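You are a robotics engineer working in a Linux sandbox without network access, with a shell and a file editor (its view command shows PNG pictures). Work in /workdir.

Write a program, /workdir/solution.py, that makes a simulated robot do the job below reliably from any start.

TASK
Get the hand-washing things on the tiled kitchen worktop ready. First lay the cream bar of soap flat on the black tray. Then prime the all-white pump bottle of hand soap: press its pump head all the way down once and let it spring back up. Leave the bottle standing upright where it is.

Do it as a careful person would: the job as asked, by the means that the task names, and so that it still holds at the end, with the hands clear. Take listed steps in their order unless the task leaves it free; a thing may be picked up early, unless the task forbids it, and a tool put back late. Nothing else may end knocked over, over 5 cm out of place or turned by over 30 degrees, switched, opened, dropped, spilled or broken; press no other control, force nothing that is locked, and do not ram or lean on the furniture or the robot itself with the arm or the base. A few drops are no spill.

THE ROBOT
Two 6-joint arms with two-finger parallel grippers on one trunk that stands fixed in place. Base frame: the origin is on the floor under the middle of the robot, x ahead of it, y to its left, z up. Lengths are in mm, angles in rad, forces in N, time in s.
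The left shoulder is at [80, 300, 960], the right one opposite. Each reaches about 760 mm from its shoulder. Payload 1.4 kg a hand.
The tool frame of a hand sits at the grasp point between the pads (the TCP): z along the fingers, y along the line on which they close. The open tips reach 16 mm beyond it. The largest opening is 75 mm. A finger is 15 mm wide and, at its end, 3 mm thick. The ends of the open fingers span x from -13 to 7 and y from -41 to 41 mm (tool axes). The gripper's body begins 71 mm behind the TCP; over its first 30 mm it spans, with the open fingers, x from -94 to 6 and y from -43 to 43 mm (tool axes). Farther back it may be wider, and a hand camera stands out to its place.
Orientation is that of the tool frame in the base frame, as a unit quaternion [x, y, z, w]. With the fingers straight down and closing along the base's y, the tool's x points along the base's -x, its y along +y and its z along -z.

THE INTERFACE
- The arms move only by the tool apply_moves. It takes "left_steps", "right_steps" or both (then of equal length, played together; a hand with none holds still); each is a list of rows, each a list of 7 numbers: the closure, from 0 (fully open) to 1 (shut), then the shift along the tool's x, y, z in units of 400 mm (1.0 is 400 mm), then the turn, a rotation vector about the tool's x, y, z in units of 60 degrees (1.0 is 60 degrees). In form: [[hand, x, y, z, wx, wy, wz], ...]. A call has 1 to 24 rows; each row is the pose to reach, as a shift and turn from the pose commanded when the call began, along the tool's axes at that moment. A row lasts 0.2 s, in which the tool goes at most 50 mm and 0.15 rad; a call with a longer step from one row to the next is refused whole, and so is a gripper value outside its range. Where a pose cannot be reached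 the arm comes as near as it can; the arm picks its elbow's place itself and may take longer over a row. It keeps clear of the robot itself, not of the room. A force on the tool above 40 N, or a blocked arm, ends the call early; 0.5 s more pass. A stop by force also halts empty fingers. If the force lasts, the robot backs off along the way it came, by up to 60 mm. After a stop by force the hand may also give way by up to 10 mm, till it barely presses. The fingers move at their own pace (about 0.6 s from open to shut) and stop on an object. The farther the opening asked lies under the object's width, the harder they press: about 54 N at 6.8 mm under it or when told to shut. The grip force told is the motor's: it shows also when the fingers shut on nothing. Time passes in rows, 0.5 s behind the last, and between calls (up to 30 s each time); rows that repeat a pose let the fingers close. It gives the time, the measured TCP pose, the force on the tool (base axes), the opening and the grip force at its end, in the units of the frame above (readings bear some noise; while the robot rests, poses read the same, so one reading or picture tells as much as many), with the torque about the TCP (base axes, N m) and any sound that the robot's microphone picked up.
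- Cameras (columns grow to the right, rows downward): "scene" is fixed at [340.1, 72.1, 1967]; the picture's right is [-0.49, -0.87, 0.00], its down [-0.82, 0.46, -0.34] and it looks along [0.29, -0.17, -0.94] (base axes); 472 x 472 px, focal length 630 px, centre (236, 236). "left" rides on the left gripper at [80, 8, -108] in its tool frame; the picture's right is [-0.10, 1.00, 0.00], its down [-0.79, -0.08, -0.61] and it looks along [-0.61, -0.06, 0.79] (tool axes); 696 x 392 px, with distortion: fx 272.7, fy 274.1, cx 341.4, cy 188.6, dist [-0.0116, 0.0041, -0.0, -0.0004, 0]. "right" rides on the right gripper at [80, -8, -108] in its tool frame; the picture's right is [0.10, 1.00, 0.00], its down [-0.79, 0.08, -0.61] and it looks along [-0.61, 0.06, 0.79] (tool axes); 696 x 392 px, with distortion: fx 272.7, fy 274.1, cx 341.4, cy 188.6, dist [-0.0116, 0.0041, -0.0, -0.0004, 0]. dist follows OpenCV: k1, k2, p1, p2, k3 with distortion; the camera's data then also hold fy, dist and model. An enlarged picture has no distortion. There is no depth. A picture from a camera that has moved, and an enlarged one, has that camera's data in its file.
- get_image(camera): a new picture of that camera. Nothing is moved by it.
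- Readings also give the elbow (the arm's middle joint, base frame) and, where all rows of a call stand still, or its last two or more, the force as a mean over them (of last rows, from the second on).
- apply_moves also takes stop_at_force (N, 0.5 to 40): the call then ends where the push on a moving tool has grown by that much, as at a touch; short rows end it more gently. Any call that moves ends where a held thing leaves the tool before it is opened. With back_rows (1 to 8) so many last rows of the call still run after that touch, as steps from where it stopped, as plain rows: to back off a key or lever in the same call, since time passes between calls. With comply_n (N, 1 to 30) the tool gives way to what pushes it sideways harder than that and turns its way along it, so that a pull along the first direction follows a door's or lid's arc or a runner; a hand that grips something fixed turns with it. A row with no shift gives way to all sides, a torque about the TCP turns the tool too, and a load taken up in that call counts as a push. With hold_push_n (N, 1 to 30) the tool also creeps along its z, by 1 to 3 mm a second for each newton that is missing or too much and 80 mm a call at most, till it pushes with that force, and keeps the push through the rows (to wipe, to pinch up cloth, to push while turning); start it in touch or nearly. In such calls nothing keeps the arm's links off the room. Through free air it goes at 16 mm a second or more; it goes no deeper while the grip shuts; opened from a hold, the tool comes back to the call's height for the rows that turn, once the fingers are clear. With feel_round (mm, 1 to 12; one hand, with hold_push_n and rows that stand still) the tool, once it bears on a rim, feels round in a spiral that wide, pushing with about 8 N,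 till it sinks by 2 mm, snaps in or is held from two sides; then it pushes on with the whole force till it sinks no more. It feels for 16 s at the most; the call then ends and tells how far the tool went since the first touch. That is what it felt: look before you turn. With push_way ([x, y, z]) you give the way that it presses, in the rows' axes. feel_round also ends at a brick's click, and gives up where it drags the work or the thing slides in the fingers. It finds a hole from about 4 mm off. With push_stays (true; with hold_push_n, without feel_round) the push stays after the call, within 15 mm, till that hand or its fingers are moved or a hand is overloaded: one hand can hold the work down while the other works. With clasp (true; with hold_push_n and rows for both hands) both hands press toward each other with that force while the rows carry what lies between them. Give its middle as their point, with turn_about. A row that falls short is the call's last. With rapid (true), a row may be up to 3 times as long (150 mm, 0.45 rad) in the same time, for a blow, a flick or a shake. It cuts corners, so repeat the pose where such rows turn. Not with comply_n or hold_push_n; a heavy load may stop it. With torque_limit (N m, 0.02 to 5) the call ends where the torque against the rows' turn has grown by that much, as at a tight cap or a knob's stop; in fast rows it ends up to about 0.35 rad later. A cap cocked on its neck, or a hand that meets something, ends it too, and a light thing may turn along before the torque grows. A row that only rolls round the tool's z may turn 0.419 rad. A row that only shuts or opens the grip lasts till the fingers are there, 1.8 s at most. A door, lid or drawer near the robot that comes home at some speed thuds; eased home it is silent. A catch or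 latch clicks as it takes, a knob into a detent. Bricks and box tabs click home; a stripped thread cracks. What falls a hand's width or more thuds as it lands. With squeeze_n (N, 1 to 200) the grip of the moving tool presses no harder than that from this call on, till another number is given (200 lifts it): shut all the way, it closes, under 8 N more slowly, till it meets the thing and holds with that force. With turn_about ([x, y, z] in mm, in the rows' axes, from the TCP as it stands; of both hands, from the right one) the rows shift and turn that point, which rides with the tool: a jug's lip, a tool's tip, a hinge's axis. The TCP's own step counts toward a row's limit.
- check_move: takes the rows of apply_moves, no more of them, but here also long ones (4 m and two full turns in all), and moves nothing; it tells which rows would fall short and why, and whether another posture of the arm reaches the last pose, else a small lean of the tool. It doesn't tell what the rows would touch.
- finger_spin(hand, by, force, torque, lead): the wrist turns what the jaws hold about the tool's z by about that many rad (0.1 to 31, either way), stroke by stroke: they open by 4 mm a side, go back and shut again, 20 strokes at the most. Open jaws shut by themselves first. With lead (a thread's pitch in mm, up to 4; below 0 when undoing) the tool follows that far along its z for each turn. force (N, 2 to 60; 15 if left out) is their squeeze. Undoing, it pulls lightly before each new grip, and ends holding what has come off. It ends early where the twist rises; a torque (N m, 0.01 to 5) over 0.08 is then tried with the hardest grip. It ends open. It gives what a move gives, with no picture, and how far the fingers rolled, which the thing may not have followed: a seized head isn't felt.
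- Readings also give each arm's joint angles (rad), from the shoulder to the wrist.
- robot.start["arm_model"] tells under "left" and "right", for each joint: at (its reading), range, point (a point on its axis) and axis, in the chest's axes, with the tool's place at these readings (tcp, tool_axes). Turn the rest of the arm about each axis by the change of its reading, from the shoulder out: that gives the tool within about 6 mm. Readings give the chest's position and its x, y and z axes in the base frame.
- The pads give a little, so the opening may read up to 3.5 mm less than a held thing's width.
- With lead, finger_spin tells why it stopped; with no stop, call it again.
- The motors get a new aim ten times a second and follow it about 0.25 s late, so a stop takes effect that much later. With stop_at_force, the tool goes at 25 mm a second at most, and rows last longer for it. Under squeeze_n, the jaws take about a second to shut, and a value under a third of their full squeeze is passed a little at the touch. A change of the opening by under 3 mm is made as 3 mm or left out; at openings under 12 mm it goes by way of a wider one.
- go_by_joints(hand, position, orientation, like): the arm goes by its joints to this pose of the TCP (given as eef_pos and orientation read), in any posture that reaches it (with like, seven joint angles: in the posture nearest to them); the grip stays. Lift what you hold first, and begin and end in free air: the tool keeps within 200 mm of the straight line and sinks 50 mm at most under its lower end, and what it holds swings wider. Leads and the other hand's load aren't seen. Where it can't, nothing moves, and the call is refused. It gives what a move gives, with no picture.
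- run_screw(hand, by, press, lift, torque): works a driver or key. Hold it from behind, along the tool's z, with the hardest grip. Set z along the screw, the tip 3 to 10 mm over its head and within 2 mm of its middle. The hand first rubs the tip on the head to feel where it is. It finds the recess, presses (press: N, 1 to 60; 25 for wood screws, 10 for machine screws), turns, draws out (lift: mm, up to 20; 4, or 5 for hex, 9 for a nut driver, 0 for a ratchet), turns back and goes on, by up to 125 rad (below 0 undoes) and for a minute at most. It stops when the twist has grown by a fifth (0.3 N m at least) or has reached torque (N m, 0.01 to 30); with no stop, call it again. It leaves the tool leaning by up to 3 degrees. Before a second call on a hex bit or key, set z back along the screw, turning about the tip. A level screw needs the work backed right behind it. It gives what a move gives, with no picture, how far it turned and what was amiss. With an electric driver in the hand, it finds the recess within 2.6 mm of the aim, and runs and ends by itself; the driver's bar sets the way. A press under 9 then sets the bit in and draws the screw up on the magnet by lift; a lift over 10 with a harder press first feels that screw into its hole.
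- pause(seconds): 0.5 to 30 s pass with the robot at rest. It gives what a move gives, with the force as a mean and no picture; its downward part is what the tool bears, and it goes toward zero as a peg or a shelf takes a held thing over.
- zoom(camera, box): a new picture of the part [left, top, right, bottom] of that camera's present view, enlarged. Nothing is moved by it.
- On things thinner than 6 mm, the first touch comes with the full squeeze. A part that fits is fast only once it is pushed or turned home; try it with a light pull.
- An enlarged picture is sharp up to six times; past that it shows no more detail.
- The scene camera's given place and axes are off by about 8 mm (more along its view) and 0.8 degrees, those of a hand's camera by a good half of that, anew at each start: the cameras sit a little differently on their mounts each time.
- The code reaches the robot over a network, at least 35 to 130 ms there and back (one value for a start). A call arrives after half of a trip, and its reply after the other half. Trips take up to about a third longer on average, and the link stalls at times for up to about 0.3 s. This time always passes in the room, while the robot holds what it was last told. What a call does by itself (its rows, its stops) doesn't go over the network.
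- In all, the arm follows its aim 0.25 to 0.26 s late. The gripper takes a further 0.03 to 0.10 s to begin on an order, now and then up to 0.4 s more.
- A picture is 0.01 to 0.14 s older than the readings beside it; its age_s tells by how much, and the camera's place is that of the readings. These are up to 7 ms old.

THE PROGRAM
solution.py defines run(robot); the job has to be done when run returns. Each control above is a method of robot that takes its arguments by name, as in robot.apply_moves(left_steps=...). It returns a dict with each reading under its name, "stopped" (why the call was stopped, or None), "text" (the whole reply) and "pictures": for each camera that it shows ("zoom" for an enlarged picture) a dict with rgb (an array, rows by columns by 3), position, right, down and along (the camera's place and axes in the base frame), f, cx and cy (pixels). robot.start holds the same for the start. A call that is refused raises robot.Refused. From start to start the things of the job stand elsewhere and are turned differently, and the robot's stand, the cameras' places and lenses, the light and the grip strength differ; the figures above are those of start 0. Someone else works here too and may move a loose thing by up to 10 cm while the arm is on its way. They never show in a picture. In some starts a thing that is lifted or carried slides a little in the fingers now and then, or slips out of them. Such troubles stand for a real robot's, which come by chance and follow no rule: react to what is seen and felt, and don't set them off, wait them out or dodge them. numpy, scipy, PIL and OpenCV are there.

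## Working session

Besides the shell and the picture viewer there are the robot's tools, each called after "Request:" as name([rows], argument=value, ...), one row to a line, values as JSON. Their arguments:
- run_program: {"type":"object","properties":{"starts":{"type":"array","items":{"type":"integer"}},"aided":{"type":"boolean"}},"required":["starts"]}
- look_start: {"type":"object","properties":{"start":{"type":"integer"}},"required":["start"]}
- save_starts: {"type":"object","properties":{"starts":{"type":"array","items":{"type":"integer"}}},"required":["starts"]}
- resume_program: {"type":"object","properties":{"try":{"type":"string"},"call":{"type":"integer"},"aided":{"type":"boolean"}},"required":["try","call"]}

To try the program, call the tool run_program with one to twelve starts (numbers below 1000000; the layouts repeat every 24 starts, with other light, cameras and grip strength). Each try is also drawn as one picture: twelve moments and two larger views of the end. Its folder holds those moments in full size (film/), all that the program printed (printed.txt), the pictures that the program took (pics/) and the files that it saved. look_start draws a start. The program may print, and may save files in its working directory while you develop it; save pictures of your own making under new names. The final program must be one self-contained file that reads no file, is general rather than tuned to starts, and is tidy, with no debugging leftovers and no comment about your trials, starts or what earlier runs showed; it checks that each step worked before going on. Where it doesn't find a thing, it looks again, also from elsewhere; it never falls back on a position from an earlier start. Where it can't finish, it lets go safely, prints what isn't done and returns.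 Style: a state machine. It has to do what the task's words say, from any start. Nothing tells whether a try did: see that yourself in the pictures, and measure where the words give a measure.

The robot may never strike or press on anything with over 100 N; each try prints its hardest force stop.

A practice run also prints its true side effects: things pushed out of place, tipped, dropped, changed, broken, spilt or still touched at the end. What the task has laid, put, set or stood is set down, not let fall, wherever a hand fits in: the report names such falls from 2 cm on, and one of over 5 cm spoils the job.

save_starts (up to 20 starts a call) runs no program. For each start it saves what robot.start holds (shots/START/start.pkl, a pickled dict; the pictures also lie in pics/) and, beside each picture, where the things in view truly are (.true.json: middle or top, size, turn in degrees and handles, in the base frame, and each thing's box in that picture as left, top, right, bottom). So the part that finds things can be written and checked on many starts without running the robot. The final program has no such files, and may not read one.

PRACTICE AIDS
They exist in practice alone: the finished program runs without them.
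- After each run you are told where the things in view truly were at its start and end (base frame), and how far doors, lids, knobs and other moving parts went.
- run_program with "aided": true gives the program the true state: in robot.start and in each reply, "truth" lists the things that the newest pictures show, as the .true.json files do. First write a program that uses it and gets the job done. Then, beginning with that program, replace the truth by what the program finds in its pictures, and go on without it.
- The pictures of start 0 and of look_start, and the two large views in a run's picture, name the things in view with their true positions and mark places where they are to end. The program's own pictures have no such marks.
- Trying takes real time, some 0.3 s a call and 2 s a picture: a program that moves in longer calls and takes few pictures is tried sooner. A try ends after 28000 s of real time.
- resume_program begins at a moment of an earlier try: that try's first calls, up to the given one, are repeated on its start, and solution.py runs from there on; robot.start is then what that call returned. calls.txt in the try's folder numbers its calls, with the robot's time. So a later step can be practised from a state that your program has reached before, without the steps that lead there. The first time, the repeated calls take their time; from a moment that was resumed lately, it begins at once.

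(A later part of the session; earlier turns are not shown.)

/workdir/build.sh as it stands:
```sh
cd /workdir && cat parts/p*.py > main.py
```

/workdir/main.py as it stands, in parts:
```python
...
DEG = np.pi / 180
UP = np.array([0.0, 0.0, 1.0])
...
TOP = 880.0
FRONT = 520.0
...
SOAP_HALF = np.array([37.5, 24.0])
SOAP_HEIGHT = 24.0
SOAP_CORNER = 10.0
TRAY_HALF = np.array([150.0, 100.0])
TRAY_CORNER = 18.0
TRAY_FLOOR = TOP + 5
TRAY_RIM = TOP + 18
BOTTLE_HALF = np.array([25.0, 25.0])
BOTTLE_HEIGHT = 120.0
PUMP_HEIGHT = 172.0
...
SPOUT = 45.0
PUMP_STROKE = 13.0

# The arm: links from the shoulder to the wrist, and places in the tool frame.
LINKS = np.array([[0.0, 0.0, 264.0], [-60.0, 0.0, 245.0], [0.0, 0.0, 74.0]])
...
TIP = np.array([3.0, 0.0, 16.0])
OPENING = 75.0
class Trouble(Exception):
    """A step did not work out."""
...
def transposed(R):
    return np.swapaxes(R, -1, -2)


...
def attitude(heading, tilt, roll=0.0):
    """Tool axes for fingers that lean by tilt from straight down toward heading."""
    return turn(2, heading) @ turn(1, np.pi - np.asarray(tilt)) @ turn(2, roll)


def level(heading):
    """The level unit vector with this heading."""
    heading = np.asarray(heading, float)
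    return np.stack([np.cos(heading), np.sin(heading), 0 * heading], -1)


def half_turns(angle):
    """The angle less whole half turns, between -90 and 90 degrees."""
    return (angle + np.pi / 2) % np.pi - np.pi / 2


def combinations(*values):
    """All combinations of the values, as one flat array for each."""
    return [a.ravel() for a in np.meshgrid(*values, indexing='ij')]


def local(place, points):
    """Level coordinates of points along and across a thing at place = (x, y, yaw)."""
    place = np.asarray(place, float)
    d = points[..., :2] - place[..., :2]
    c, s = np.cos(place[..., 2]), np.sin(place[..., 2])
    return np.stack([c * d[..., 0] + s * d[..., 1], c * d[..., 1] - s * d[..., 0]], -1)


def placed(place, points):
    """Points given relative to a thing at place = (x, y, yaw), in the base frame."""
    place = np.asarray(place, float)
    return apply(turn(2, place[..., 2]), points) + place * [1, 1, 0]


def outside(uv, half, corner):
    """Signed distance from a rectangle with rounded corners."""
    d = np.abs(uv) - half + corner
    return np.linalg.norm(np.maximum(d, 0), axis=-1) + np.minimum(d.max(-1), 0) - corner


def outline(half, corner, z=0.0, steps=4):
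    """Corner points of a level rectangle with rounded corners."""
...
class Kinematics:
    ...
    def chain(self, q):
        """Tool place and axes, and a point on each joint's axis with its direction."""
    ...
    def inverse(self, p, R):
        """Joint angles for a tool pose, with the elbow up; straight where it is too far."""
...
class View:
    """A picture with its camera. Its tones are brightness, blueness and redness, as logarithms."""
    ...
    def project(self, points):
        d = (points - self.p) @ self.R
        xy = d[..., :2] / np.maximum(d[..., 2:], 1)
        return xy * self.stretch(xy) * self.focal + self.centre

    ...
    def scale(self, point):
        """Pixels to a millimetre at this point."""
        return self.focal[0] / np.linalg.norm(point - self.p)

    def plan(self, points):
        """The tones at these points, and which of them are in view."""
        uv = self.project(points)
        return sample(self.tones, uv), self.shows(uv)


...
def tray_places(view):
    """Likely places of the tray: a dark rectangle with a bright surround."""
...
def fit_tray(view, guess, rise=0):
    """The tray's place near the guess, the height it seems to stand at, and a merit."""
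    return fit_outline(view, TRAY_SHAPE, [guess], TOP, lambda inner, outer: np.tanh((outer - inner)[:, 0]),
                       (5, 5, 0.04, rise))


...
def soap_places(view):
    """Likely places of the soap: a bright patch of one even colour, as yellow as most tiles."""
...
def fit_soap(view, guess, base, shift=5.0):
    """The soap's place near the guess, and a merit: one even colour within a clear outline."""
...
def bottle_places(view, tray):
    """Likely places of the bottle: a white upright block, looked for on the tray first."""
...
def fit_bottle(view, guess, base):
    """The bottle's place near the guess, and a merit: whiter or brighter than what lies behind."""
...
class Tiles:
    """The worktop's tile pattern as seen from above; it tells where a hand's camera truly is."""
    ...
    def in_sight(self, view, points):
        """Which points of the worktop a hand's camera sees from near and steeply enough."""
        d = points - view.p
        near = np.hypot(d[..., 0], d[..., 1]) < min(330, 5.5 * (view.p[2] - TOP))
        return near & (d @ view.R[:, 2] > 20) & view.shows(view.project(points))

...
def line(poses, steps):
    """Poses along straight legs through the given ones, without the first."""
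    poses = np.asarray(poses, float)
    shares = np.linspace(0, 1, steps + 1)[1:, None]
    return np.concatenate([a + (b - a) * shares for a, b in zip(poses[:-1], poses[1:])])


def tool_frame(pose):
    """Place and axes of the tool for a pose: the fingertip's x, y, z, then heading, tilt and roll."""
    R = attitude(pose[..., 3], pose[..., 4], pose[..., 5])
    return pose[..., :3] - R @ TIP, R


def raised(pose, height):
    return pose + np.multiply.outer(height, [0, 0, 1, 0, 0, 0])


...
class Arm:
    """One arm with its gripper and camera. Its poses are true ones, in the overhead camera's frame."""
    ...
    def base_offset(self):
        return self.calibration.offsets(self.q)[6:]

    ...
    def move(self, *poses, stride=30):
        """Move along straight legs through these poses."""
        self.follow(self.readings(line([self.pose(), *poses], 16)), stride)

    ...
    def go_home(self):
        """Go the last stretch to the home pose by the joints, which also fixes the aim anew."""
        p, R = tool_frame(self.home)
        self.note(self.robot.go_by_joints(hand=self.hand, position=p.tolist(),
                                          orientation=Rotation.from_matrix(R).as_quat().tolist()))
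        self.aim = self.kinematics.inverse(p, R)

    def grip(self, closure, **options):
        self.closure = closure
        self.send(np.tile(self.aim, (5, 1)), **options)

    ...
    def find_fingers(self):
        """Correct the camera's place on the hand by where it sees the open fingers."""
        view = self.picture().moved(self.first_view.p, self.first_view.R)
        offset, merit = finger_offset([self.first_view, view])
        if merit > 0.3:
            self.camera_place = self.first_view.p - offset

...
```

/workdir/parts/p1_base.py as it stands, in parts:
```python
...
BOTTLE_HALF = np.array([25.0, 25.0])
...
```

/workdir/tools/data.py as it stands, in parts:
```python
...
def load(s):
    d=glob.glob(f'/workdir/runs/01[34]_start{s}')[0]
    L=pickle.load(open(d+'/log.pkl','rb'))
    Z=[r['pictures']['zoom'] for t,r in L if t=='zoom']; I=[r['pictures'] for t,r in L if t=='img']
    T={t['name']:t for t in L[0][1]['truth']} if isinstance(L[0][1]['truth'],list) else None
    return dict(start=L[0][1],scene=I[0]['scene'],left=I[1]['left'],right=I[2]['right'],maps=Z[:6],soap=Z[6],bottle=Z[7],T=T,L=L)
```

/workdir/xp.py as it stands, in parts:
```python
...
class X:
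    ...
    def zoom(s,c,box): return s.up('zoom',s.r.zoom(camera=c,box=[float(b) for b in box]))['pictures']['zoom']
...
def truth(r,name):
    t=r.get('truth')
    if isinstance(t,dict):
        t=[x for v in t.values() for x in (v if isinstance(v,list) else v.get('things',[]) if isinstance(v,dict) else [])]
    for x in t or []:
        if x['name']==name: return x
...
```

```bash
cd /workdir && cat > parts/p5_plan.py <<'E'


# ---------------------------------------------------------------- keeping clear

# The hand as balls (x, y, z, radius) in the tool frame; a finger's y counts from its pad.
FINGER_BALLS = np.array([[3, 1, 13, 3], [2, 2, 3, 4.5], [0, 3, -8, 6], [-1, 4, -20, 7], [-2, 8, -35, 8],
                         [-6, 1, 9, 3], [-3, 13, -52, 9], [-3, 17, -66, 9], [-17, 2, -4, 4], [-30, 4, -22, 6],
                         [-52, 8, -42, 8], [-75, 14, -62, 12]])
BODY_BALLS = np.r_[np.transpose(combinations([-86, -44, -2], [-35, 0, 35], [-79], [9])),
                   np.transpose(combinations([-82, -6], [-32, 32], [-97], [13])),
                   [[80, -10, -108, 19], [80, 10, -108, 19], [55, 0, -115, 14], [28, 0, -118, 15],
                    [-44, 0, -125, 36], [-44, 0, -166, 40]]]
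FOREARM_RADIUS = 39.0


def hand_balls(opening):
    fingers = [(FINGER_BALLS + [0, opening / 2, 0, 0]) * [1, side, 1, 1] for side in (1, -1)]
    return np.vstack(fingers + [BODY_BALLS])


def both(a, b):
    """Signed distance from a solid bounded by two distances that stand square to each other."""
    return np.hypot(np.maximum(a, 0), np.maximum(b, 0)) + np.minimum(np.maximum(a, b), 0)


@dataclass
class Layout:
    """Where the things are, each as (x, y, yaw), and the height of what the soap lies on."""
    tray: np.ndarray
    bottle: np.ndarray
    soap: np.ndarray = None
    soap_base: float = TOP

    def off_tray(self, points):
        return outside(local(self.tray, points), TRAY_HALF, TRAY_CORNER)

    def off_bottle(self, points):
        return np.linalg.norm(points[..., :2] - self.bottle[:2], axis=-1)

    def gap(self, points, touching=()):
        """How far these points are from all things but those named, less a margin for each."""
        z = points[..., 2]
        tray, bottle = self.off_tray(points), self.off_bottle(points)
        gaps = {'top': both(FRONT - 20 - points[..., 0], z - TOP) - 1,
                'floor': both(tray, z - TRAY_FLOOR) - 1,
                'rim': both(np.abs(tray + 3) - 3, z - TRAY_RIM) - 3,
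                'bottle': both(bottle - 32, z - TRAY_FLOOR - BOTTLE_HEIGHT - 10) - 14,
                'pump': both(bottle - SPOUT - 4, np.abs(z - HEAD + 20) - 20) - 10}
        if self.soap is not None:
            gaps['soap'] = both(outside(local(self.soap, points), SOAP_HALF - 9, 1),
                                np.abs(z - self.soap_base - SOAP_HEIGHT / 2) - 3) - 9 - 4
        return np.min([gap for name, gap in gaps.items() if name not in touching], 0)

    def clearance(self, arm, poses, balls, touching=()):
        """The least gap of the hand and the forearm in each of these poses."""
        p, R, joints, _ = arm.kinematics.chain(arm.joints(poses))
        shares = np.linspace(0.4, 1, 4)[:, None]
        forearm = joints[..., 2:3, :] * (1 - shares) + joints[..., 3:4, :] * shares
        centres = np.concatenate([p[..., None, :] + balls[:, :3] @ transposed(R), forearm], -2) + arm.base_offset()
        return (self.gap(centres, touching) - np.r_[balls[:, 3], np.full(4, FOREARM_RADIUS)]).min(-1)


def soap_outline(places):
    return placed(np.asarray(places)[..., None, :], outline(SOAP_HALF, SOAP_CORNER, steps=3))


def strain(arm, poses):
    """A cost for poses near the end of the arm's reach; infinite beyond it."""
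    slack = arm.kinematics.slack(arm.joints(poses))
    return np.where(slack > 0.18, 8 * np.maximum(0.5 - slack, 0), np.inf)


def cheapest(costs, further):
    """The index and total of the least cost, with further(indices) added to it; or (None, inf)."""
    order = np.argsort(costs)[:np.isfinite(costs).sum()]
    best, least = None, np.inf
    for first in range(0, len(order), 200):
        batch = order[first:first + 200]
        if costs[batch[0]] >= least:
            break
        totals = costs[batch] + further(batch)
        if totals.min() < least:
            best, least = batch[totals.argmin()], totals.min()
    return best, least


def crowding(clearance, wanted):
    return np.where(clearance >= 0, 3 * np.maximum(1 - clearance / wanted, 0), np.inf)


def withdrawn(arm, pose, distance, height):
    """The pose drawn in toward the shoulder to at most this distance, and at least this high."""
    back = np.maximum(arm.kinematics.distance(pose) - distance, 0) * level(arm.kinematics.bearing(pose))
    return np.r_[pose[:2] - back[:2], max(pose[2], height), pose[3:]]


def find_route(arm, layout, goal):
    """Poses that lead the empty hand to the goal, well clear of everything."""
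    start, balls = arm.pose(), hand_balls(arm.opening)
    routes = []
    for distance in (800, 620, 540, 470, 400):
        for rise in (0, 25, 60, 120):
            ends = [withdrawn(arm, pose, distance, pose[2] + rise) for pose in (start, goal)]
            for middle in ([], [np.r_[ends[0][:2], max(start[2], goal[2]) + rise, ends[0][3:]]]):
                routes.append([ends[0], *middle, ends[1], goal])
    best, least = None, np.inf
    for route in routes:
        poses = line([start, *route], 14)
        apart = np.min([np.linalg.norm(poses[:, :3] - end[:3], axis=1) for end in (start, goal)], 0)
        lack = np.maximum(np.minimum(0.5 * apart, 30) - layout.clearance(arm, poses, balls), 0).max()
        length = np.linalg.norm(np.diff([start, *route], axis=0)[:, :3], axis=1).sum()
        if arm.kinematics.slack(arm.joints(poses[apart > 10])).min(initial=1) > 0.05 and lack + length / 100 < least:
            best, least = route, lack + length / 100
    if best is None:
        raise Trouble(f'there is no way for the {arm.hand} arm')
    return best


# ---------------------------------------------------------------- planning the moves

def poses_at(points, heading, tilt, roll=0.0):
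    return np.stack(np.broadcast_arrays(*np.moveaxis(points, -1, 0), heading, tilt, roll), -1)


def plan_survey(arm, layout, tiles):
    """Poses well clear of everything from which the hand's camera sees many tiles, the best first."""
    bearing, distance, tilt = combinations(np.arange(-45, 46, 5) * DEG, np.arange(500, 621, 20), np.radians([25, 35]))
    tips = arm.kinematics.base * [1, 1, 0] + distance[:, None] * level(bearing) + (TOP + 75) * UP
    poses = poses_at(tips, bearing, tilt)
    poses = poses[(strain(arm, poses) == 0) & (layout.clearance(arm, poses, hand_balls(OPENING)) > 45)]
    points = tiles.points[::12, ::12].reshape(-1, 3)
    points = points[tiles.room(points) > 15]
    counts = []
    for p, R in zip(*tool_frame(poses)):
        view = arm.first_view.moved(p + R @ arm.camera_place, R @ arm.first_view.R)
        counts.append(tiles.in_sight(view, points).sum())
    return poses[np.argsort(counts)[::-1]]


@dataclass
class Hold:
    """How the soap is held: the fingers' tilt, and their tips' place along it and above its underside."""
    tilt: float
    along: float
    cost: float
    height: float = 5.0

    def poses(self, places, base, skew=0.0, lean=0.0):
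        """The poses that hold the soap at these places; their yaw points away from the arm."""
        tips = placed(places, np.array([self.along, 0, self.height])) + np.multiply.outer(base, UP)
        return poses_at(tips, places[..., 2] + skew, self.tilt + lean)


HOLDS = [Hold(36 * DEG, -3, 0), Hold(28 * DEG, -3, 0), Hold(42 * DEG, -4, 0.5), Hold(20 * DEG, -2, 1),
         Hold(46 * DEG, -8, 2), Hold(48 * DEG, -14, 4), Hold(49 * DEG, -19, 7)]


def drawn_back(poses, distance):
    """The poses drawn back along the fingers."""
    back = -distance * tool_frame(poses)[1][..., 2]
    return poses + np.concatenate([back, 0 * back], -1)


def plan_grasp(arm, layout, hold):
    """The pose in which this arm takes the soap with this hold, and its cost."""
    bearing = arm.kinematics.bearing(layout.soap)
    skew, rise = combinations(np.radians([0, -6, 6, -12, 12]), [0, 3, 6, 10, 14])
    place = np.r_[layout.soap[:2], bearing + half_turns(layout.soap[2] - bearing)]
    poses = hold.poses(np.tile(place, (len(skew), 1)), layout.soap_base + rise, skew)
    balls = hand_balls(OPENING)

    def further(k):
        gaps = [layout.clearance(arm, drawn_back(poses[k], back), balls, ['soap']) for back in (0, 20, 50)]
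        return crowding(np.min(gaps, 0), 1)

    costs = hold.cost + (skew / (7 * DEG)) ** 2 + rise + strain(arm, poses)
    on_rim = np.ptp(np.sign(layout.off_tray(soap_outline(place)) + 3)) > 0
    best, cost = cheapest(np.where(on_rim | (rise <= 3), costs, np.inf), further)
    return (None if best is None else poses[best]), cost


def plan_put(arm, layout, hold, places, base, costs):
    """The best of these places to lay the held soap down at: the pose, the place and the cost."""
    options = [(0, 0), (0, 3), (4, 0), (4, 4), (7, 5), (9, 9)]
    lean, rise = np.repeat(options, len(places), 0).T
    places, costs = np.tile(places, (len(options), 1)), np.tile(costs, len(options))
    poses = hold.poses(places, base + rise, lean=lean * DEG)
    balls = hand_balls(OPENING)

    def further(k):
        gaps = [layout.clearance(arm, moved, balls, ['soap', 'floor'])
                for moved in (poses[k], raised(poses[k], 30), drawn_back(poses[k], 50))]
        return crowding(np.min(gaps, 0), 3)

    best, cost = cheapest(costs + 0.7 * lean + 0.5 * rise + strain(arm, poses), further)
    return (None, None, cost) if best is None else (poses[best], places[best], cost)


def places_before(arm, points, turns):
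    """Soap places at these points, turned by each of these angles from the arm's bearing."""
    yaws = arm.kinematics.bearing(points)[:, None] + turns
    return np.c_[np.repeat(points[:, :2], len(turns), 0), yaws.ravel()]


def plan_put_on_tray(arm, layout, hold):
    points = placed(layout.tray, np.transpose(combinations(np.arange(-117, 118, 6), np.arange(-66, 67, 4), [0])))
    places = places_before(arm, points[arm.kinematics.distance(points) < 750], np.arange(-40, 41, 10) * DEG)
    edges = soap_outline(places)
    inside = -layout.off_tray(edges).max(-1, initial=-np.inf) - TRAY_WALL
    apart = layout.off_bottle(edges).min(-1, initial=np.inf) - 32
    costs = np.maximum(20 - inside, 0) ** 2 / 25 + np.maximum(45 - apart, 0) / 8
    usable = (inside > 2) & (apart > 15)
    return plan_put(arm, layout, hold, places[usable], TRAY_FLOOR, costs[usable])


class Handiness:
    """Judges how well the soap lies for being taken: in mm beyond an easy reach, so less is better."""
    TURNS = np.arange(0, 91, 5) * DEG

    def __init__(self, arms, layout, tiles):
        self.arms, self.layout, self.tiles = arms, layout, tiles
        tray_costs = [min(hold.cost + plan_put_on_tray(arm, layout, hold)[2] for hold in HOLDS[2::2]) for arm in arms]
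        if not np.isfinite(min(tray_costs)):
            raise Trouble('no place on the tray is within reach')
        self.placers = [arm for arm, cost in zip(arms, tray_costs) if cost <= min(tray_costs) + 6]
        kinematics, distances = arms[0].kinematics, np.arange(350, 760, 2.0)
        turns, distance = np.meshgrid(self.TURNS, distances, indexing='ij')
        places = np.dstack([kinematics.base[0] + distance, kinematics.base[1] + 0 * distance, turns])
        slack = kinematics.slack(kinematics.inverse(*tool_frame(HOLDS[4].poses(places, TOP))))
        self.reach = np.where(slack > 0.3, distance, distances[0]).max(1)

    def overreach(self, arm, places):
        turned = np.abs(half_turns(places[..., 2] - arm.kinematics.bearing(places)))
        reach = np.interp(turned, self.TURNS, self.reach)
        return arm.kinematics.distance(places) - reach

    def room(self, places):
        """How far the soap lies from the tray and from the ends of the tiles."""
        edges = soap_outline(places)
        return np.minimum(self.tiles.room(edges), self.layout.off_tray(edges)).min(-1)

    def __call__(self, places, arms):
        costs = [np.maximum(self.overreach(arm, places), -35) + 12 * (arm not in self.placers) for arm in arms]
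        beside_tray = self.layout.off_tray(soap_outline(places)).min(-1)
        return np.min(costs, 0) + np.maximum(25 - beside_tray, 0)


def plan_put_on_tiles(arm, layout, hold, handiness):
    """A place on the tiles from which an arm that reaches the tray can take the soap."""
    points = np.transpose(combinations(np.arange(FRONT + 30, 700, 10), np.arange(-330, 330, 10), [0]))
    places = places_before(arm, points, np.arange(-60, 61, 10) * DEG)
    room = handiness.room(places)
    places, room = places[room > 8], room[room > 8]
    costs = (handiness(places, handiness.placers) + 35) / 5 + np.maximum(25 - room, 0) / 5
    return plan_put(arm, layout, hold, places, TOP, costs + np.linalg.norm(places[:, :2] - layout.soap[:2], axis=1) / 200)


PUSH_STEP = 3.0
PUSH_ATTITUDES = [(32, 0, 0), (42, 0, 0), (49, 0, 1), (56, 45, 3), (56, -45, 3), (62, 65, 5), (62, -65, 5),
                  (68, 85, 8), (68, -85, 8)]  # tilt, roll, cost


def footprint(poses):
    """The shut fingers as discs at the soap's height: centres and radii."""
    p, R = tool_frame(poses)
    balls = hand_balls(0)[np.r_[0:6, len(FINGER_BALLS):len(FINGER_BALLS) + 6]]
    centres = p[..., None, :] + balls[:, :3] @ transposed(R)
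    over = np.maximum(np.abs(centres[..., 2] - TOP - SOAP_HEIGHT / 2) - 3, 0)
    square = (balls[:, 3] + 9) ** 2 - over ** 2
    return centres[..., :2], np.where(square > 0, np.sqrt(np.abs(square)) - 9, -1000)


def slide(soap, centres, radii, ways, friction, steps):
    """The soap's places, step by step, while discs push it slowly along these ways."""
    gyration = 26.0
    places, n = np.tile(soap, (len(ways), 1)), np.arange(len(ways))
    course = []
    for step in range(1, steps + 1):
        uv = local(places[:, None], centres + step * PUSH_STEP * ways[:, None])
        depths = radii - outside(uv, SOAP_HALF, SOAP_CORNER)
        deepest = depths.argmax(1)
        uv, depth = uv[n, deepest], np.maximum(depths[n, deepest], 0)
        core = np.clip(uv, SOAP_CORNER - SOAP_HALF, SOAP_HALF - SOAP_CORNER)
        normal = (core - uv) / (np.linalg.norm(core - uv, axis=1, keepdims=True) + 1e-9)
        tangent = normal[:, ::-1] * [-1, 1]
        lever = (core - SOAP_CORNER * normal)[:, ::-1] * [-1, 1] / gyration
        way = local(places * [0, 0, 1], ways)
        stuck = way - lever * ((lever * way).sum(1) / (1 + (lever ** 2).sum(1)))[:, None]
        slant = (stuck * tangent).sum(1) / np.maximum((stuck * normal).sum(1), 1e-6)
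        force = normal + np.clip(slant, -friction, friction)[:, None] * tangent
        twist = (lever * force).sum(1)
        amount = depth / np.maximum(1 + twist * (lever * normal).sum(1), 0.3)
        places = places + amount[:, None] * np.c_[local(places * [0, 0, -1], force), twist / gyration]
        course.append(places)
    return np.stack(course, 1)


def plan_push(arm, layout, handiness):
    """The push with shut fingers that leaves the soap handiest: first pose, last pose and cost."""
    steps, soap = 30, layout.soap
    angle, aside, kind = combinations(np.arange(0, 360, 15) * DEG, np.arange(-42, 43, 6.0), range(len(PUSH_ATTITUDES)))
    tilt, roll, costs = np.array(PUSH_ATTITUDES, float)[kind].T
    ways = level(angle)
    poses = poses_at(np.r_[soap[:2], TOP + 9] + aside[:, None] * level(angle + np.pi / 2),
                     arm.kinematics.bearing(soap), tilt * DEG, roll * DEG)

    centres, radii = footprint(poses)
    backs = np.arange(90, -20, -2.0)
    touches = np.array([(outside(local(soap, centres - back * ways[:, None, :2]), SOAP_HALF, SOAP_CORNER)
                         - radii).min(1) < 9 for back in backs])
    poses[:, :3] -= (backs[touches.argmax(0)] + 2)[:, None] * ways
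    usable = touches.any(0) & np.isfinite(strain(arm, poses))
    poses, ways, costs = poses[usable], ways[usable], costs[usable]
    if not usable.any():
        return None, None, np.inf

    lengths = PUSH_STEP * np.arange(1, steps + 1)
    ends = poses[:, None] + lengths[:, None] * np.c_[ways, 0 * ways][:, None]
    costs = costs[:, None] + 0.1 * lengths + np.maximum.accumulate(strain(arm, ends), 1)
    centres, radii = footprint(poses)
    least_room = min(handiness.room(soap) - 1, 10)
    trials = [(0.2, 3), (0.2, -3), (0.6, 3), (0.6, -3)]
    for friction, miss in trials:
        course = slide(soap, centres + miss * ways[:, None, 1::-1] * [-1, 1], radii, ways[:, :2], friction, steps)
        cramped = np.maximum.accumulate(np.maximum(least_room - handiness.room(course), 0), 1)
        costs = costs + (handiness(course, handiness.arms) + 10 * cramped) / len(trials)

    def further(k):
        first, last, balls = poses[k // steps], ends.reshape(-1, 6)[k], hand_balls(0)
        gaps = [layout.clearance(arm, pose, balls, touching)
                for pose, touching in ((first, []), ((first + last) / 2, ['soap']), (last, ['soap']))]
        return crowding(np.min(gaps, 0), 3) + strain(arm, raised(first, 30)) + strain(arm, raised(last, 30))

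    best, cost = cheapest(costs.ravel(), further)
    return (None, None, cost) if best is None else (poses[best // steps], ends.reshape(-1, 6)[best], cost)
E
python - <<'E'
s=open('/workdir/parts/p1_base.py').read()
s=s.replace("TRAY_RIM = TOP + 18\n","TRAY_RIM = TOP + 18\nTRAY_WALL = 8.0\n").replace("PUMP_STROKE = 13.0\n","PUMP_STROKE = 13.0\nHEAD = TRAY_FLOOR + PUMP_HEIGHT\n")
open('/workdir/parts/p1_base.py','w').write(s)
E
sh build.sh; cat > tools/plantest.py <<'E'
import sys,time,pickle; sys.path[:0]=['/workdir','/workdir/tools']
from main import *; from data import *; from mont import *
np.set_printoptions(precision=0,suppress=True,linewidth=200)
LAY=pickle.load(open('/workdir/tools/layouts.pkl','rb'))
class Rb: pass
D=np.array([1,1,1/DEG]); P6=np.array([1,1,1,1/DEG,1/DEG,1/DEG])
def setup(s):
    d=load(s); r=Rb(); r.start=d['start']; arms=[Arm(r,h) for h in('left','right')]
    tiles=Tiles([View(m) for m in d['maps']]); v=View(d['scene']); tray=fit_tray(v,tray_places(v)[0][1])[0]
    e=np.r_[tray[:2]-LAY[s]['tray'][:2],0]
    class T:
        def room(self,p): return tiles.room(p[...,:2]+e[:2])
    return arms,T(),Layout(LAY[s]['tray'],LAY[s]['bottle'],LAY[s]['soap'])
if __name__=='__main__':
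  for s in map(int,sys.argv[1:]) if sys.argv[1:] else range(24):
    arms,tiles,L=setup(s); t=time.time(); out=f'{s}: '
    for it in range(9):
        try: H=Handiness(arms,L,tiles)
        except Trouble as e: out+=str(e); break
        if it==0: out+='placers '+''.join(a.hand[0] for a in H.placers)+' room %.0f '%H.room(L.soap)
        G=[(c,a,h,p) for a in arms for h in HOLDS for p,c in [plan_grasp(a,L,h)] if p is not None]
        F=sorted([(c+c2,c,a.hand,h,pp,pl) for c,a,h,p in G if a in H.placers for pp,pl,c2 in [plan_put_on_tray(a,L,h)] if pp is not None],key=lambda x:x[0])
        if F:
            c,c1,hand,h,pp,pl=F[0]; out+=f'| {hand[0]} tray {c1:.1f}+{c-c1:.1f} t{h.tilt/DEG:.0f}->{pp[4]/DEG:.0f} z{pp[2]:.0f}'; break
        if G:
            c,a,h,p=min(G,key=lambda x:x[0]); pp,pl,c2=plan_put_on_tiles(a,L,h,H)
            if pp is not None: out+=f'| {a.hand[0]} relay {c:.1f}+{c2:.1f} {pl*D}'; L.soap=pl; continue
        f,l,c,a=min([(*plan_push(a,L,H),a) for a in arms],key=lambda x:x[2])
        if f is None: out+='| no push'; break
        n=np.linalg.norm((l-f)[:2]); w=(l-f)[None,:2]/n; ce,ra=footprint(f[None]); h0=H(L.soap,arms)
        L.soap=slide(L.soap,ce,ra,w,0.4,int(round(n/PUSH_STEP)))[0,-1]
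        out+=f'| {a.hand[0]} push t{f[4]/DEG:.0f} {n:.0f}mm {h0:.0f}->{H(L.soap,arms):.0f} '
    print(out,'%.1fs'%(time.time()-t))
  print(H.reach)
E
python tools/plantest.py
```

```text
0: placers r room 83 | l relay 2.7+0.4 [590.  40.  24.]| r tray 0.5+0.0 t42->42 z890 0.5s
1: placers r room 2 | l relay 0.0+0.3 [570.  70.  26.]| r tray 7.0+4.3 t49->53 z890 0.7s
2: placers r room 78 | r tray 6.5+0.0 t48->48 z890 0.3s
3: placers r room 67 | l relay 0.5+0.3 [580.  50.  24.]| r tray 0.5+0.0 t42->42 z890 0.6s
4: placers lr room 42 | r tray 5.5+0.0 t48->48 z890 0.4s
5: placers lr room 5 | l tray 2.0+2.0 t46->46 z890 0.5s
6: placers r room 46 | l relay 11.1+0.3 [610.   0.  11.]| r tray 4.0+4.6 t48->52 z890 3.2s
7: placers lr room 42 | l tray 4.0+2.4 t48->48 z890 0.3s
8: placers lr room 4 | l push t62 90mm 254->83 | l push t68 63mm 83->50 | l push t68 90mm 50->30 | l push t62 90mm 30->-3 | l tray 3.0+0.5 t46->46 z890 6.6s
9: placers r room 56 | l push t68 27mm 137->116 | r push t62 3mm 116->116 | r push t62 3mm 116->116 | r push t62 3mm 116->116 | r push t62 3mm 116->116 | r push t62 3mm 116->116 | r push t62 3mm 116->116 | r push t62 3mm 116->116 | r push t62 3mm 116->116  10.7s
10: placers r room 113 | l relay 11.1+0.5 [600.  30.  23.]| r tray 0.5+0.0 t42->42 z890 0.5s
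11: placers lr room 115 | l tray 8.5+0.4 t49->49 z890 0.3s
12: placers r room 7 | l push t49 51mm 112->-23 | l relay 0.2+0.5 [550.  90.  27.]| r tray 0.5+0.0 t42->42 z890 3.7s
13: no place on the tray is within reach 0.5s
14: placers lr room 68 | l push t62 90mm 185->91 | l push t68 39mm 91->71 | l push t56 3mm 71->71 | l push t56 3mm 71->71 | l push t56 3mm 71->71 | l push t56 3mm 71->71 | l push t56 3mm 71->71 | l push t56 3mm 71->71 | l push t56 3mm 71->71  12.1s
15: placers r room 24 | l relay 0.0+0.2 [570.  30.   2.]| r tray 4.0+0.4 t48->48 z890 0.6s
16: placers r room 50 | l relay 0.5+0.2 [590.  30.  13.]| r tray 0.5+0.5 t42->42 z890 0.6s
17: no place on the tray is within reach 0.1s
18: no place on the tray is within reach 1.9s
19: placers r room 0 | l relay 4.0+9.2 [580. 120.  31.]| r tray 4.7+0.8 t48->48 z890 0.9s
20: placers lr room 18 | l push t56 87mm 145->-35 | l tray 0.5+0.8 t42->42 z890 3.2s
21: placers r room 67 | l relay 0.9+0.4 [570.  70.  26.]| r tray 4.0+4.2 t48->52 z890 3.3s
22: placers r room 48 | l relay 2.0+0.6 [590.  40.  24.]| r tray 7.0+7.3 t49->53 z890 0.3s
23: placers lr room 64 | l push t49 51mm 52->-35 | l tray 4.0+0.1 t48->48 z890 3.8s
[670. 670. 668. 664. 660. 654. 646. 638. 628. 616. 604. 590. 576. 560. 530. 492. 440. 350. 350.]
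```

```bash
cd /workdir && python - <<'E'
s=open('parts/p5_plan.py').read()
s=s.replace("""        return np.linalg.norm(points[..., :2] - self.bottle[:2], axis=-1)
""","""        return outside(local(self.bottle, points), BOTTLE_HALF, 7)
""")
s=s.replace("""both(bottle - 32, z - TRAY_FLOOR - BOTTLE_HEIGHT - 10) - 14,
                'pump': both(bottle - SPOUT - 4, np.abs(z - HEAD + 20) - 20) - 10}""","""both(self.off_bottle(points), z - TRAY_FLOOR - BOTTLE_HEIGHT - 10) - 10,
                'pump': both(axis - SPOUT - 4, np.abs(z - HEAD + 15) - 15) - 8}""")
s=s.replace("tray, bottle = self.off_tray(points), self.off_bottle(points)","tray, axis = self.off_tray(points), np.linalg.norm(points[..., :2] - self.bottle[:2], axis=-1)")
s=s.replace("both(np.abs(tray + 3) - 3, z - TRAY_RIM) - 3,","both(np.abs(tray + 3) - 3, z - TRAY_RIM) - 2,")
s=s.replace("layout.off_bottle(edges).min(-1, initial=np.inf) - 32","layout.off_bottle(edges).min(-1, initial=np.inf)")
s=s.replace("np.maximum(45 - apart, 0) / 8","np.maximum(40 - apart, 0) ** 2 / 130").replace("(apart > 15)","(apart > 6)")
s=s.replace("""    return placed(np.asarray(places)[..., None, :], outline(SOAP_HALF, SOAP_CORNER, steps=3))""","""    corners = outline(SOAP_HALF, SOAP_CORNER, steps=3)
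    return placed(np.asarray(places)[..., None, :], np.r_[corners, (corners[2::3] + np.roll(corners[::3], -1, 0)) / 2])""")
s=s.replace("""    poses = hold.poses(places, base + rise, lean=lean * DEG)
    balls = hand_balls(OPENING)""","""    poses = hold.poses(places, base + rise, lean=lean * DEG)
    balls = hand_balls(RELEASE)""")
s=s.replace("FOREARM_RADIUS = 39.0\n","FOREARM_RADIUS = 39.0\nRELEASE = 62.0\n")
open('parts/p5_plan.py','w').write(s)
s=open('parts/p1_base.py').read()
s=s.replace("TRAY_WALL = 8.0","TRAY_WALL = 6.0")
open('parts/p1_base.py','w').write(s)
E
sh build.sh; cat > tools/puttest.py <<'E'
from plantest import *
for s in range(24):
    arms,tiles,L=setup(s); o=f'{s} byaw {((L.bottle[2]-L.tray[2])/DEG+45)%90-45:.0f}'
    for a in arms:
        r=[(h.cost+c,h,p,pl) for h in HOLDS for p,pl,c in [plan_put_on_tray(a,L,h)]]; c,h,p,pl=min(r,key=lambda x:x[0])
        if p is not None:
            e=soap_outline(pl); o+=f' | {a.hand[0]} {c:.1f} t{h.tilt/DEG:.0f}->{p[4]/DEG:.0f} z{p[2]:.0f} in {-L.off_tray(e).max()-6:.0f} ap {L.off_bottle(e).min():.0f} sl {a.kinematics.slack(a.joints(p)):.2f}'
    print(o)
E
cd tools; python puttest.py
```

```text
0 byaw 1 | r 0.5 t42->42 z890 in 20 ap 51 sl 0.53
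1 byaw 0 | l 20.0 t48->57 z899 in 13 ap 96 sl 0.24 | r 8.6 t48->52 z890 in 16 ap 62 sl 0.37
2 byaw 0 | l 11.7 t49->53 z890 in 17 ap 74 sl 0.33 | r 0.0 t36->36 z890 in 33 ap 82 sl 0.99
3 byaw 0 | l 11.7 t48->52 z890 in 12 ap 83 sl 0.24 | r 0.0 t36->36 z890 in 20 ap 71 sl 0.65
4 byaw 1 | l 3.3 t46->46 z890 in 16 ap 78 sl 0.41 | r 0.0 t36->36 z890 in 28 ap 84 sl 0.97
5 byaw 0 | l 3.3 t46->46 z890 in 17 ap 96 sl 0.38 | r 0.0 t36->36 z890 in 39 ap 58 sl 0.72
6 byaw 0 | l 21.2 t49->53 z890 in 13 ap 6 sl 0.60 | r 2.9 t46->46 z890 in 16 ap 70 sl 0.47
7 byaw 0 | l 5.7 t48->48 z890 in 16 ap 84 sl 0.38 | r 2.1 t46->46 z890 in 20 ap 62 sl 0.49
8 byaw -0 | l 2.0 t46->46 z890 in 19 ap 77 sl 0.50 | r 0.0 t36->36 z890 in 34 ap 65 sl 1.03
9 byaw 1 | r 0.0 t36->36 z890 in 26 ap 94 sl 0.98
10 byaw 0 | r 0.0 t36->36 z890 in 20 ap 66 sl 0.51
11 byaw -0 | l 5.0 t48->48 z890 in 17 ap 74 sl 0.42 | r 0.0 t36->36 z890 in 23 ap 66 sl 1.03
12 byaw 0 | l 23.0 t48->55 z895 in 13 ap 6 sl 0.41 | r 0.5 t42->42 z890 in 28 ap 78 sl 0.52
13 byaw 0 | l 20.2 t49->53 z890 in 12 ap 8 sl 0.50 | r 20.0 t49->53 z890 in 12 ap 8 sl 1.17
14 byaw 0 | l 2.3 t46->46 z890 in 17 ap 77 sl 0.51 | r 0.0 t36->36 z890 in 37 ap 51 sl 0.50
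15 byaw 0 | r 3.9 t46->46 z890 in 18 ap 54 sl 0.29
16 byaw 0 | r 0.6 t42->42 z890 in 18 ap 94 sl 0.50
17 byaw 0 | r 20.9 t49->53 z890 in 13 ap 8 sl 0.52
18 byaw 0 | r 20.0 t49->53 z890 in 12 ap 8 sl 0.97
19 byaw 0 | l 19.9 t49->53 z890 in 12 ap 9 sl 1.22 | r 3.5 t46->46 z890 in 20 ap 66 sl 0.31
20 byaw -12 | l 0.8 t42->42 z890 in 17 ap 77 sl 0.51 | r 0.5 t42->42 z890 in 24 ap 70 sl 0.55
21 byaw 0 | l 22.6 t48->55 z895 in 13 ap 8 sl 0.33 | r 2.6 t46->46 z890 in 16 ap 69 sl 0.53
22 byaw 1 | r 12.6 t49->53 z890 in 18 ap 36 sl 0.18
23 byaw 0 | l 3.6 t46->46 z890 in 16 ap 74 sl 0.37 | r 0.0 t36->36 z890 in 29 ap 60 sl 0.69
```

```bash
cd /workdir && sed -i 's/^RELEASE = 62.0/RELEASE = 59.0/' parts/p5_plan.py && cat >> parts/p5_plan.py <<'E'


def carry_route(arm, layout, hold, goal):
    """Poses that carry the soap low over the worktop to above the goal, round the bottle."""
    start = arm.pose()
    body = np.transpose(combinations([-25, 0, 25], [-12, 12], [12])) - [hold.along, 0, hold.height]
    balls = np.r_[hand_balls(2 * SOAP_HALF[1]), np.c_[body @ attitude(0, hold.tilt) + TIP, np.full(6, 13)]]
    best, least = None, np.inf
    for bow, share in itertools.product((0, 25, 50, 80, 120), (0.5, 0.25, 0.75, 1)):
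        middle = start + (goal - start) * share
        route = [withdrawn(arm, middle, arm.kinematics.distance(middle) - bow, goal[2]), goal]
        poses = line([start, *route], 16)
        lack = np.maximum(8 - layout.clearance(arm, poses, balls, ['soap', 'top', 'floor', 'rim']), 0).max()
        cost = lack + max(FRONT + 10 - poses[:, 0].min(), 0) / 10 + bow / 50
        if cost < least:
            best, least = route, cost
    return best


def plan_press(arm, layout):
    """The pose with the fingertips lying nearly level on the pump head, and its cost."""
    heading = arm.kinematics.bearing(layout.bottle)
    pose = poses_at(np.r_[layout.bottle[:2], HEAD] + 5 * level(heading), heading, 84 * DEG)
    pose = raised(pose, 4)
    return pose, strain(arm, pose) + arm.kinematics.distance(pose) / 100
E
cat > parts/p6_job.py <<'E'


# ---------------------------------------------------------------- looking from above

class Overhead:
    """The fixed camera over the worktop."""

    def __init__(self, robot):
        self.robot = robot
        self.correction = np.zeros(3)
        self.given = View(robot.start['pictures']['scene'])

    def corrected(self, picture):
        view = View(picture)
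        return view.moved(view.p + self.correction, view.R)

    def whole(self):
        return self.corrected(self.robot.get_image(camera='scene')['pictures']['scene'])

    def around(self, point, reach):
        """An enlarged view of all within this reach of the point."""
        half = reach * self.given.scale(point)
        middle = np.clip(self.given.project(point - self.correction), half, self.given.size - half)
        box = np.r_[middle - half, middle + half].tolist()
        return self.corrected(self.robot.zoom(camera='scene', box=box)['pictures']['zoom'])

    def sweep(self, shift=0.0):
        """Enlarged views that together cover the worktop before the robot."""
        return [self.around(np.array([x + shift, y + shift, TOP]), 160) for x in (620, 820) for y in (-270, -30, 210)]

    def find_distance(self, whole):
        """Correct the camera's place along its view by the size at which it sees the tray."""
        place = self.find_tray(whole)
        _, height, _ = fit_tray(self.around(np.r_[place[:2], TOP], 200), place, rise=15)
        self.correction = self.given.R[:, 2] * (height - TOP) / -self.given.R[2, 2]

    def find_tray(self, whole):
        place, _, merit = max((fit_tray(whole, guess) for _, guess in tray_places(whole)), key=lambda fit: fit[2])
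        if merit < 0.4:
            raise Trouble('the tray is not in sight')
        return place

    def find_bottle(self, whole, tray):
        for _, guess in bottle_places(whole, tray)[:3]:
            place, merit = fit_bottle(self.around(np.r_[guess[:2], TOP + 90], 90), guess, TRAY_FLOOR)
            if merit > 0.5:
                return place
        raise Trouble('no upright bottle is in sight')

    def find_soap(self, layout, views):
        """The soap's place and the height of what it lies on, or None."""
        def base(place):
            return TRAY_FLOOR if layout.off_tray(place) < 0 else TOP

        found = [(score, place, view) for view in views for score, place in soap_places(view)
                 if layout.off_bottle(place) > 20]
        fits = [fit_soap(view, place, base(place)) for _, place, view in sorted(found, key=lambda f: -f[0])[:5]]
        for place, merit in sorted(fits, key=lambda fit: -fit[1])[:2]:
            if merit > 0.05:
                place, merit = fit_soap(self.around(np.r_[place[:2], TOP + 12], 80), place, base(place), shift=3)
                if merit > 0.15 and layout.off_bottle(place) > 20:
                    return place, base(place)
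        return None


# ---------------------------------------------------------------- the job

PRESS_FORCE = 20.0


class Job:
    """The state machine: each state is a method that gives the next state."""

    def __init__(self, robot):
        self.robot = robot
        self.arms = [Arm(robot, 'left'), Arm(robot, 'right')]
        self.overhead = Overhead(robot)
        self.tiles = self.layout = self.arm = self.hold = self.goal = None
        self.soap_expected = None
        self.soap_laid = self.primed = False

    def run(self):
        state, troubles = self.prepare, 0
        for _ in range(150):
            try:
                state = state()
            except (Trouble, self.robot.Refused) as trouble:
                print(f'{state.__name__}: {trouble}')
                troubles += 1
                state = self.recover if troubles < 10 else None
            if state is None:
                break
        if not self.soap_laid:
            print('Not done: the soap does not lie flat on the tray.')
        if not self.primed:
            print('Not done: the pump is not primed.')

    # States

    def prepare(self):
        """Take both hands out of the overhead camera's view."""
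        rows = [[0, 0, 0, -rise / 400, 0, 0, 0] for rise in (20, 40, 60, 80)]
        self.robot.apply_moves(left_steps=rows, right_steps=rows)
        for arm in self.arms:
            arm.go_home()
            arm.find_fingers()
        self.overhead.find_distance(self.overhead.whole())
        return self.survey

    def survey(self):
        """Find the tray, the bottle and the soap from above."""
        whole = self.overhead.whole()
        tray = self.overhead.find_tray(whole)
        layout = Layout(tray, self.overhead.find_bottle(whole, tray))
        found = None
        if self.soap_expected is not None and np.linalg.norm((tray - self.layout.tray)[:2]) < 10:
            found = self.overhead.find_soap(layout, [self.overhead.around(np.r_[self.soap_expected[:2], TOP], 130)])
        if found is None:
            views = self.overhead.sweep()
            self.tiles = Tiles(views)
            found = self.overhead.find_soap(layout, views) or self.overhead.find_soap(layout, self.overhead.sweep(50))
        self.layout = layout
        if found is None:
            raise Trouble('the soap is not in sight')
        layout.soap, layout.soap_base = found
        self.soap_expected = layout.soap
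        self.soap_laid = layout.off_tray(soap_outline(layout.soap)).max() < -TRAY_WALL + 2
        if not self.soap_laid:
            return self.choose
        return None if self.primed else self.press

    def choose(self):
        """Take the soap to the tray if an arm can; else hand it on, or first push it within reach."""
        layout = self.layout
        handiness = Handiness(self.arms, layout, self.tiles)
        grasps = [(cost, arm, hold) for arm in self.arms for hold in HOLDS
                  for _, cost in [plan_grasp(arm, layout, hold)] if np.isfinite(cost)]
        direct = [(cost + plan_put_on_tray(arm, layout, hold)[2], arm, hold) for cost, arm, hold in grasps
                  if arm in handiness.placers]
        cost, self.arm, self.hold = min(direct, key=lambda plan: plan[0], default=(np.inf, None, None))
        if np.isfinite(cost):
            self.goal = plan_put_on_tray(self.arm, layout, self.hold)[:2]
            return self.pick
        for _, self.arm, self.hold in sorted(grasps, key=lambda plan: plan[0]):
            *self.goal, cost = plan_put_on_tiles(self.arm, layout, self.hold, handiness)
            if np.isfinite(cost):
                return self.pick
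        *self.goal, cost, self.arm = min(((*plan_push(arm, layout, handiness), arm) for arm in self.arms),
                                         key=lambda plan: plan[2])
        if not np.isfinite(cost):
            raise Trouble('the soap is out of reach')
        return self.push

    def push(self):
        arm, (first, last) = self.arm, self.goal
        self.get_bearings(arm)
        arm.grip(1)
        self.approach(arm, raised(first, 30))
        self.sight_soap(arm)
        arm.move(first, stride=10)
        arm.settle(first)
        arm.move(last, stride=6)
        back = last + (first - last) * min(1, 10 / np.linalg.norm(first - last))
        arm.move(back, raised(back, 35), stride=12)
        self.retire(arm)
        return self.survey

    def pick(self):
        arm, layout = self.arm, self.layout
        self.get_bearings(arm)
        arm.grip(0)
        self.approach(arm, drawn_back(plan_grasp(arm, layout, self.hold)[0], 50))
        self.sight_soap(arm)
        pose, cost = plan_grasp(arm, layout, self.hold)
        if not np.isfinite(cost):
            raise Trouble('the soap is out of reach')
        arm.move(drawn_back(pose, 12), pose, stride=10)
        arm.settle(pose)
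        arm.grip(1)
        self.check_hold(arm)
        return self.carry

    def carry(self):
        arm, (pose, place) = self.arm, self.goal
        lifted = arm.pose()
        lifted[2] = max(lifted[2], TRAY_RIM + self.hold.height) + 10
        arm.move(lifted, stride=10)
        arm.settle(lifted, 3)
        self.check_hold(arm)
        above = np.r_[pose[:2], max(lifted[2], pose[2] + 15), pose[3:]]
        arm.move(*carry_route(arm, self.layout, self.hold, above), stride=15)
        self.soap_expected = place
        arm.settle(above)
        self.check_hold(arm)
        arm.look(self.tiles)
        return self.put

    def put(self):
        arm, (pose, _) = self.arm, self.goal
        arm.move(raised(pose, 8), stride=8)
        arm.settle(raised(pose, 8))
        arm.move(raised(pose, -6), stride=5)
        arm.grip(1 - RELEASE / OPENING)
        arm.move(drawn_back(arm.pose(), 50), stride=10)
        self.retire(arm)
        return self.survey

    def press(self):
        (pose, cost), arm = min(((plan_press(arm, self.layout), arm) for arm in self.arms), key=lambda plan: plan[0][1])
        self.arm = arm
        self.get_bearings(arm)
        arm.grip(1)
        for back, rise in ((90, 10), (45, 20), (0, 20)):
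            self.approach(arm, raised(drawn_back(pose, back), rise), look=False)
            arm.picture()
        self.retire(arm)
        self.primed = True
        return None

    def recover(self):
        arm = self.arm
        if arm is not None:
            arm.grip(0)
            arm.move(raised(arm.pose(), 30), stride=10)
            self.retire(arm)
        return self.survey

    # Steps that several states share

    def get_bearings(self, arm):
        """Before an arm first comes near anything, find where its hand truly is."""
        if arm.calibration.frames:
            return
        for pose in plan_survey(arm, self.layout, self.tiles)[:12:4]:
            arm.move(*find_route(arm, self.layout, pose))
            if arm.look(self.tiles)[1]:
                return
        raise Trouble(f'the {arm.hand} camera does not know the tiles again')

    def approach(self, arm, pose, look=True):
        arm.move(*find_route(arm, self.layout, pose))
        arm.settle(pose, 3)

    def sight_soap(self, arm):
        view, _ = arm.look(self.tiles)

    def check_hold(self, arm):
        if not 2 * SOAP_HALF[1] - 8 < arm.opening < 2 * SOAP_HALF[1] + 12:
            raise Trouble(f'the {arm.hand} hand does not hold the soap')

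    def retire(self, arm):
        arm.move(*find_route(arm, self.layout, arm.home))
        arm.go_home()
        self.arm = None


def run(robot):
    Job(robot).run()
E
sh build.sh
cat > dev.py <<'E'
"""Development wrapper: runs main.py, logs every call and state to files."""
import sys,pickle,time,traceback
import numpy as np
import main
np.set_printoptions(precision=1,suppress=True,linewidth=220)
LOG=[]; P6=np.array([1,1,1,1/main.DEG,1/main.DEG,1/main.DEG]); D=np.array([1,1,1/main.DEG])
def say(*a):
    with open('trace.txt','a') as f: print(*a,file=f)
class Spy:
    def __init__(s,r): s._r=r; s.start=r.start; s.Refused=r.Refused; s.n=0; s.truth={t['name']:t for t in r.start.get('truth') or []}; s.last=r.start
    def __getattr__(s,k):
        f=getattr(s._r,k)
        def g(**kw):
            r=f(**kw); s.n+=1; s.last=r
            for t in r.get('truth') or []: s.truth[t['name']]=t
            LOG.append(('call',k,kw,r))
            if r.get('stopped'): say('   STOP',s.n,r['stopped'][:110])
            snd=[f'{x}:{r[x]}' for x in r if 'sound' in x or 'hear' in x or 'short' in x]
            if snd: say('   ',s.n,snd)
            return r
        return g
def wrap(cls,name,after):
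    f=getattr(cls,name)
    def g(s,*a,**k):
        r=f(s,*a,**k); after(s,r,*a,**k); return r
    g.__name__=name; setattr(cls,name,g)
def tr(spy,n):
    t=spy.truth.get(n); return None if t is None else np.r_[t['centre'],t.get('yaw',0),t.get('tilt',0)]
def install(spy):
    A=main.Arm; J=main.Job
    f0=A.send
    def send(s,aims,**o):
        q0,a0=s.q.copy(),s.aim.copy(); r=f0(s,aims,**o); LOG.append(('send',s.hand,q0,a0,aims,s.q.copy(),r)); return r
    A.send=send
    f1=A.look
    def look(s,tiles):
        p0=s.pose(); t=time.time(); v,ok=f1(s,tiles); LOG.append(('look',s.hand,s.q.copy(),ok,v.p,v.R,spy.n,s.pose()))
        say('   look',spy.n,s.hand,ok,'pose',s.pose()*P6,'moved',(s.pose()-p0)*P6,'%.1fs'%(time.time()-t)); return v,ok
    A.look=look
    f2=A.picture
    def picture(s):
        v=f2(s); LOG.append(('pic',s.hand,s.q.copy(),v.p,v.R,spy.n,s.pose())); return v
    A.picture=picture
    f3=A.settle
    def settle(s,pose,*a,**k):
        e0=(s.pose()-pose)[:3]; n=spy.n; r=f3(s,pose,*a,**k); say('   settle',spy.n,e0,'->',(s.pose()-pose)*P6,spy.n-n); return r
    A.settle=settle
    wrap(A,'grip',lambda s,r,c,**k: say('   grip',spy.n,s.hand,round(c,2),s.opening))
    for name in STATES:
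        def mk(name):
            f=getattr(J,name)
            def g(s):
                t=time.time(); say('>',name,spy.n,s.arm.hand if s.arm else '',(s.hold if name=='pick' else ''),*([np.array(x)*(P6 if len(x)==6 else D) for x in s.goal] if name in('pick','push') else []))
                if s.layout: LOG.append(('state',name,spy.n,main.copy.deepcopy(s.layout),s.goal))
                try: r=f(s)
                except (main.Trouble,spy.Refused) as e: say('  TROUBLE',e); raise
                if name=='survey':
                    L=s.layout; say('   soap',L.soap*D,'tray',L.tray*D,'bottle',L.bottle*D,'| true',tr(spy,'bar of soap'),tr(spy,'lacquer tray'),tr(spy,'hand soap bottle'),'%.0fs'%(time.time()-t))
                return r
            g.__name__=name; setattr(J,name,g)
        if hasattr(J,name): mk(name)
STATES=['prepare','survey','choose','push','drag','pick','carry','put','press','aim_at_pump','stroke','recover','search']
def run(robot,fn=None):
    spy=Spy(robot); install(spy); LOG.append(('start',robot.start))
    main.say=say
    try: (fn or main.run)(spy)
    except Exception: say(traceback.format_exc()); print(traceback.format_exc()[-400:])
    finally: pickle.dump(LOG,open('log.pkl','wb'))
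E
cat > solution.py <<'E'
import sys
sys.path.insert(0,'/workdir')
import dev
def run(robot):
    dev.run(robot)
E
```

```text
(no output)
```

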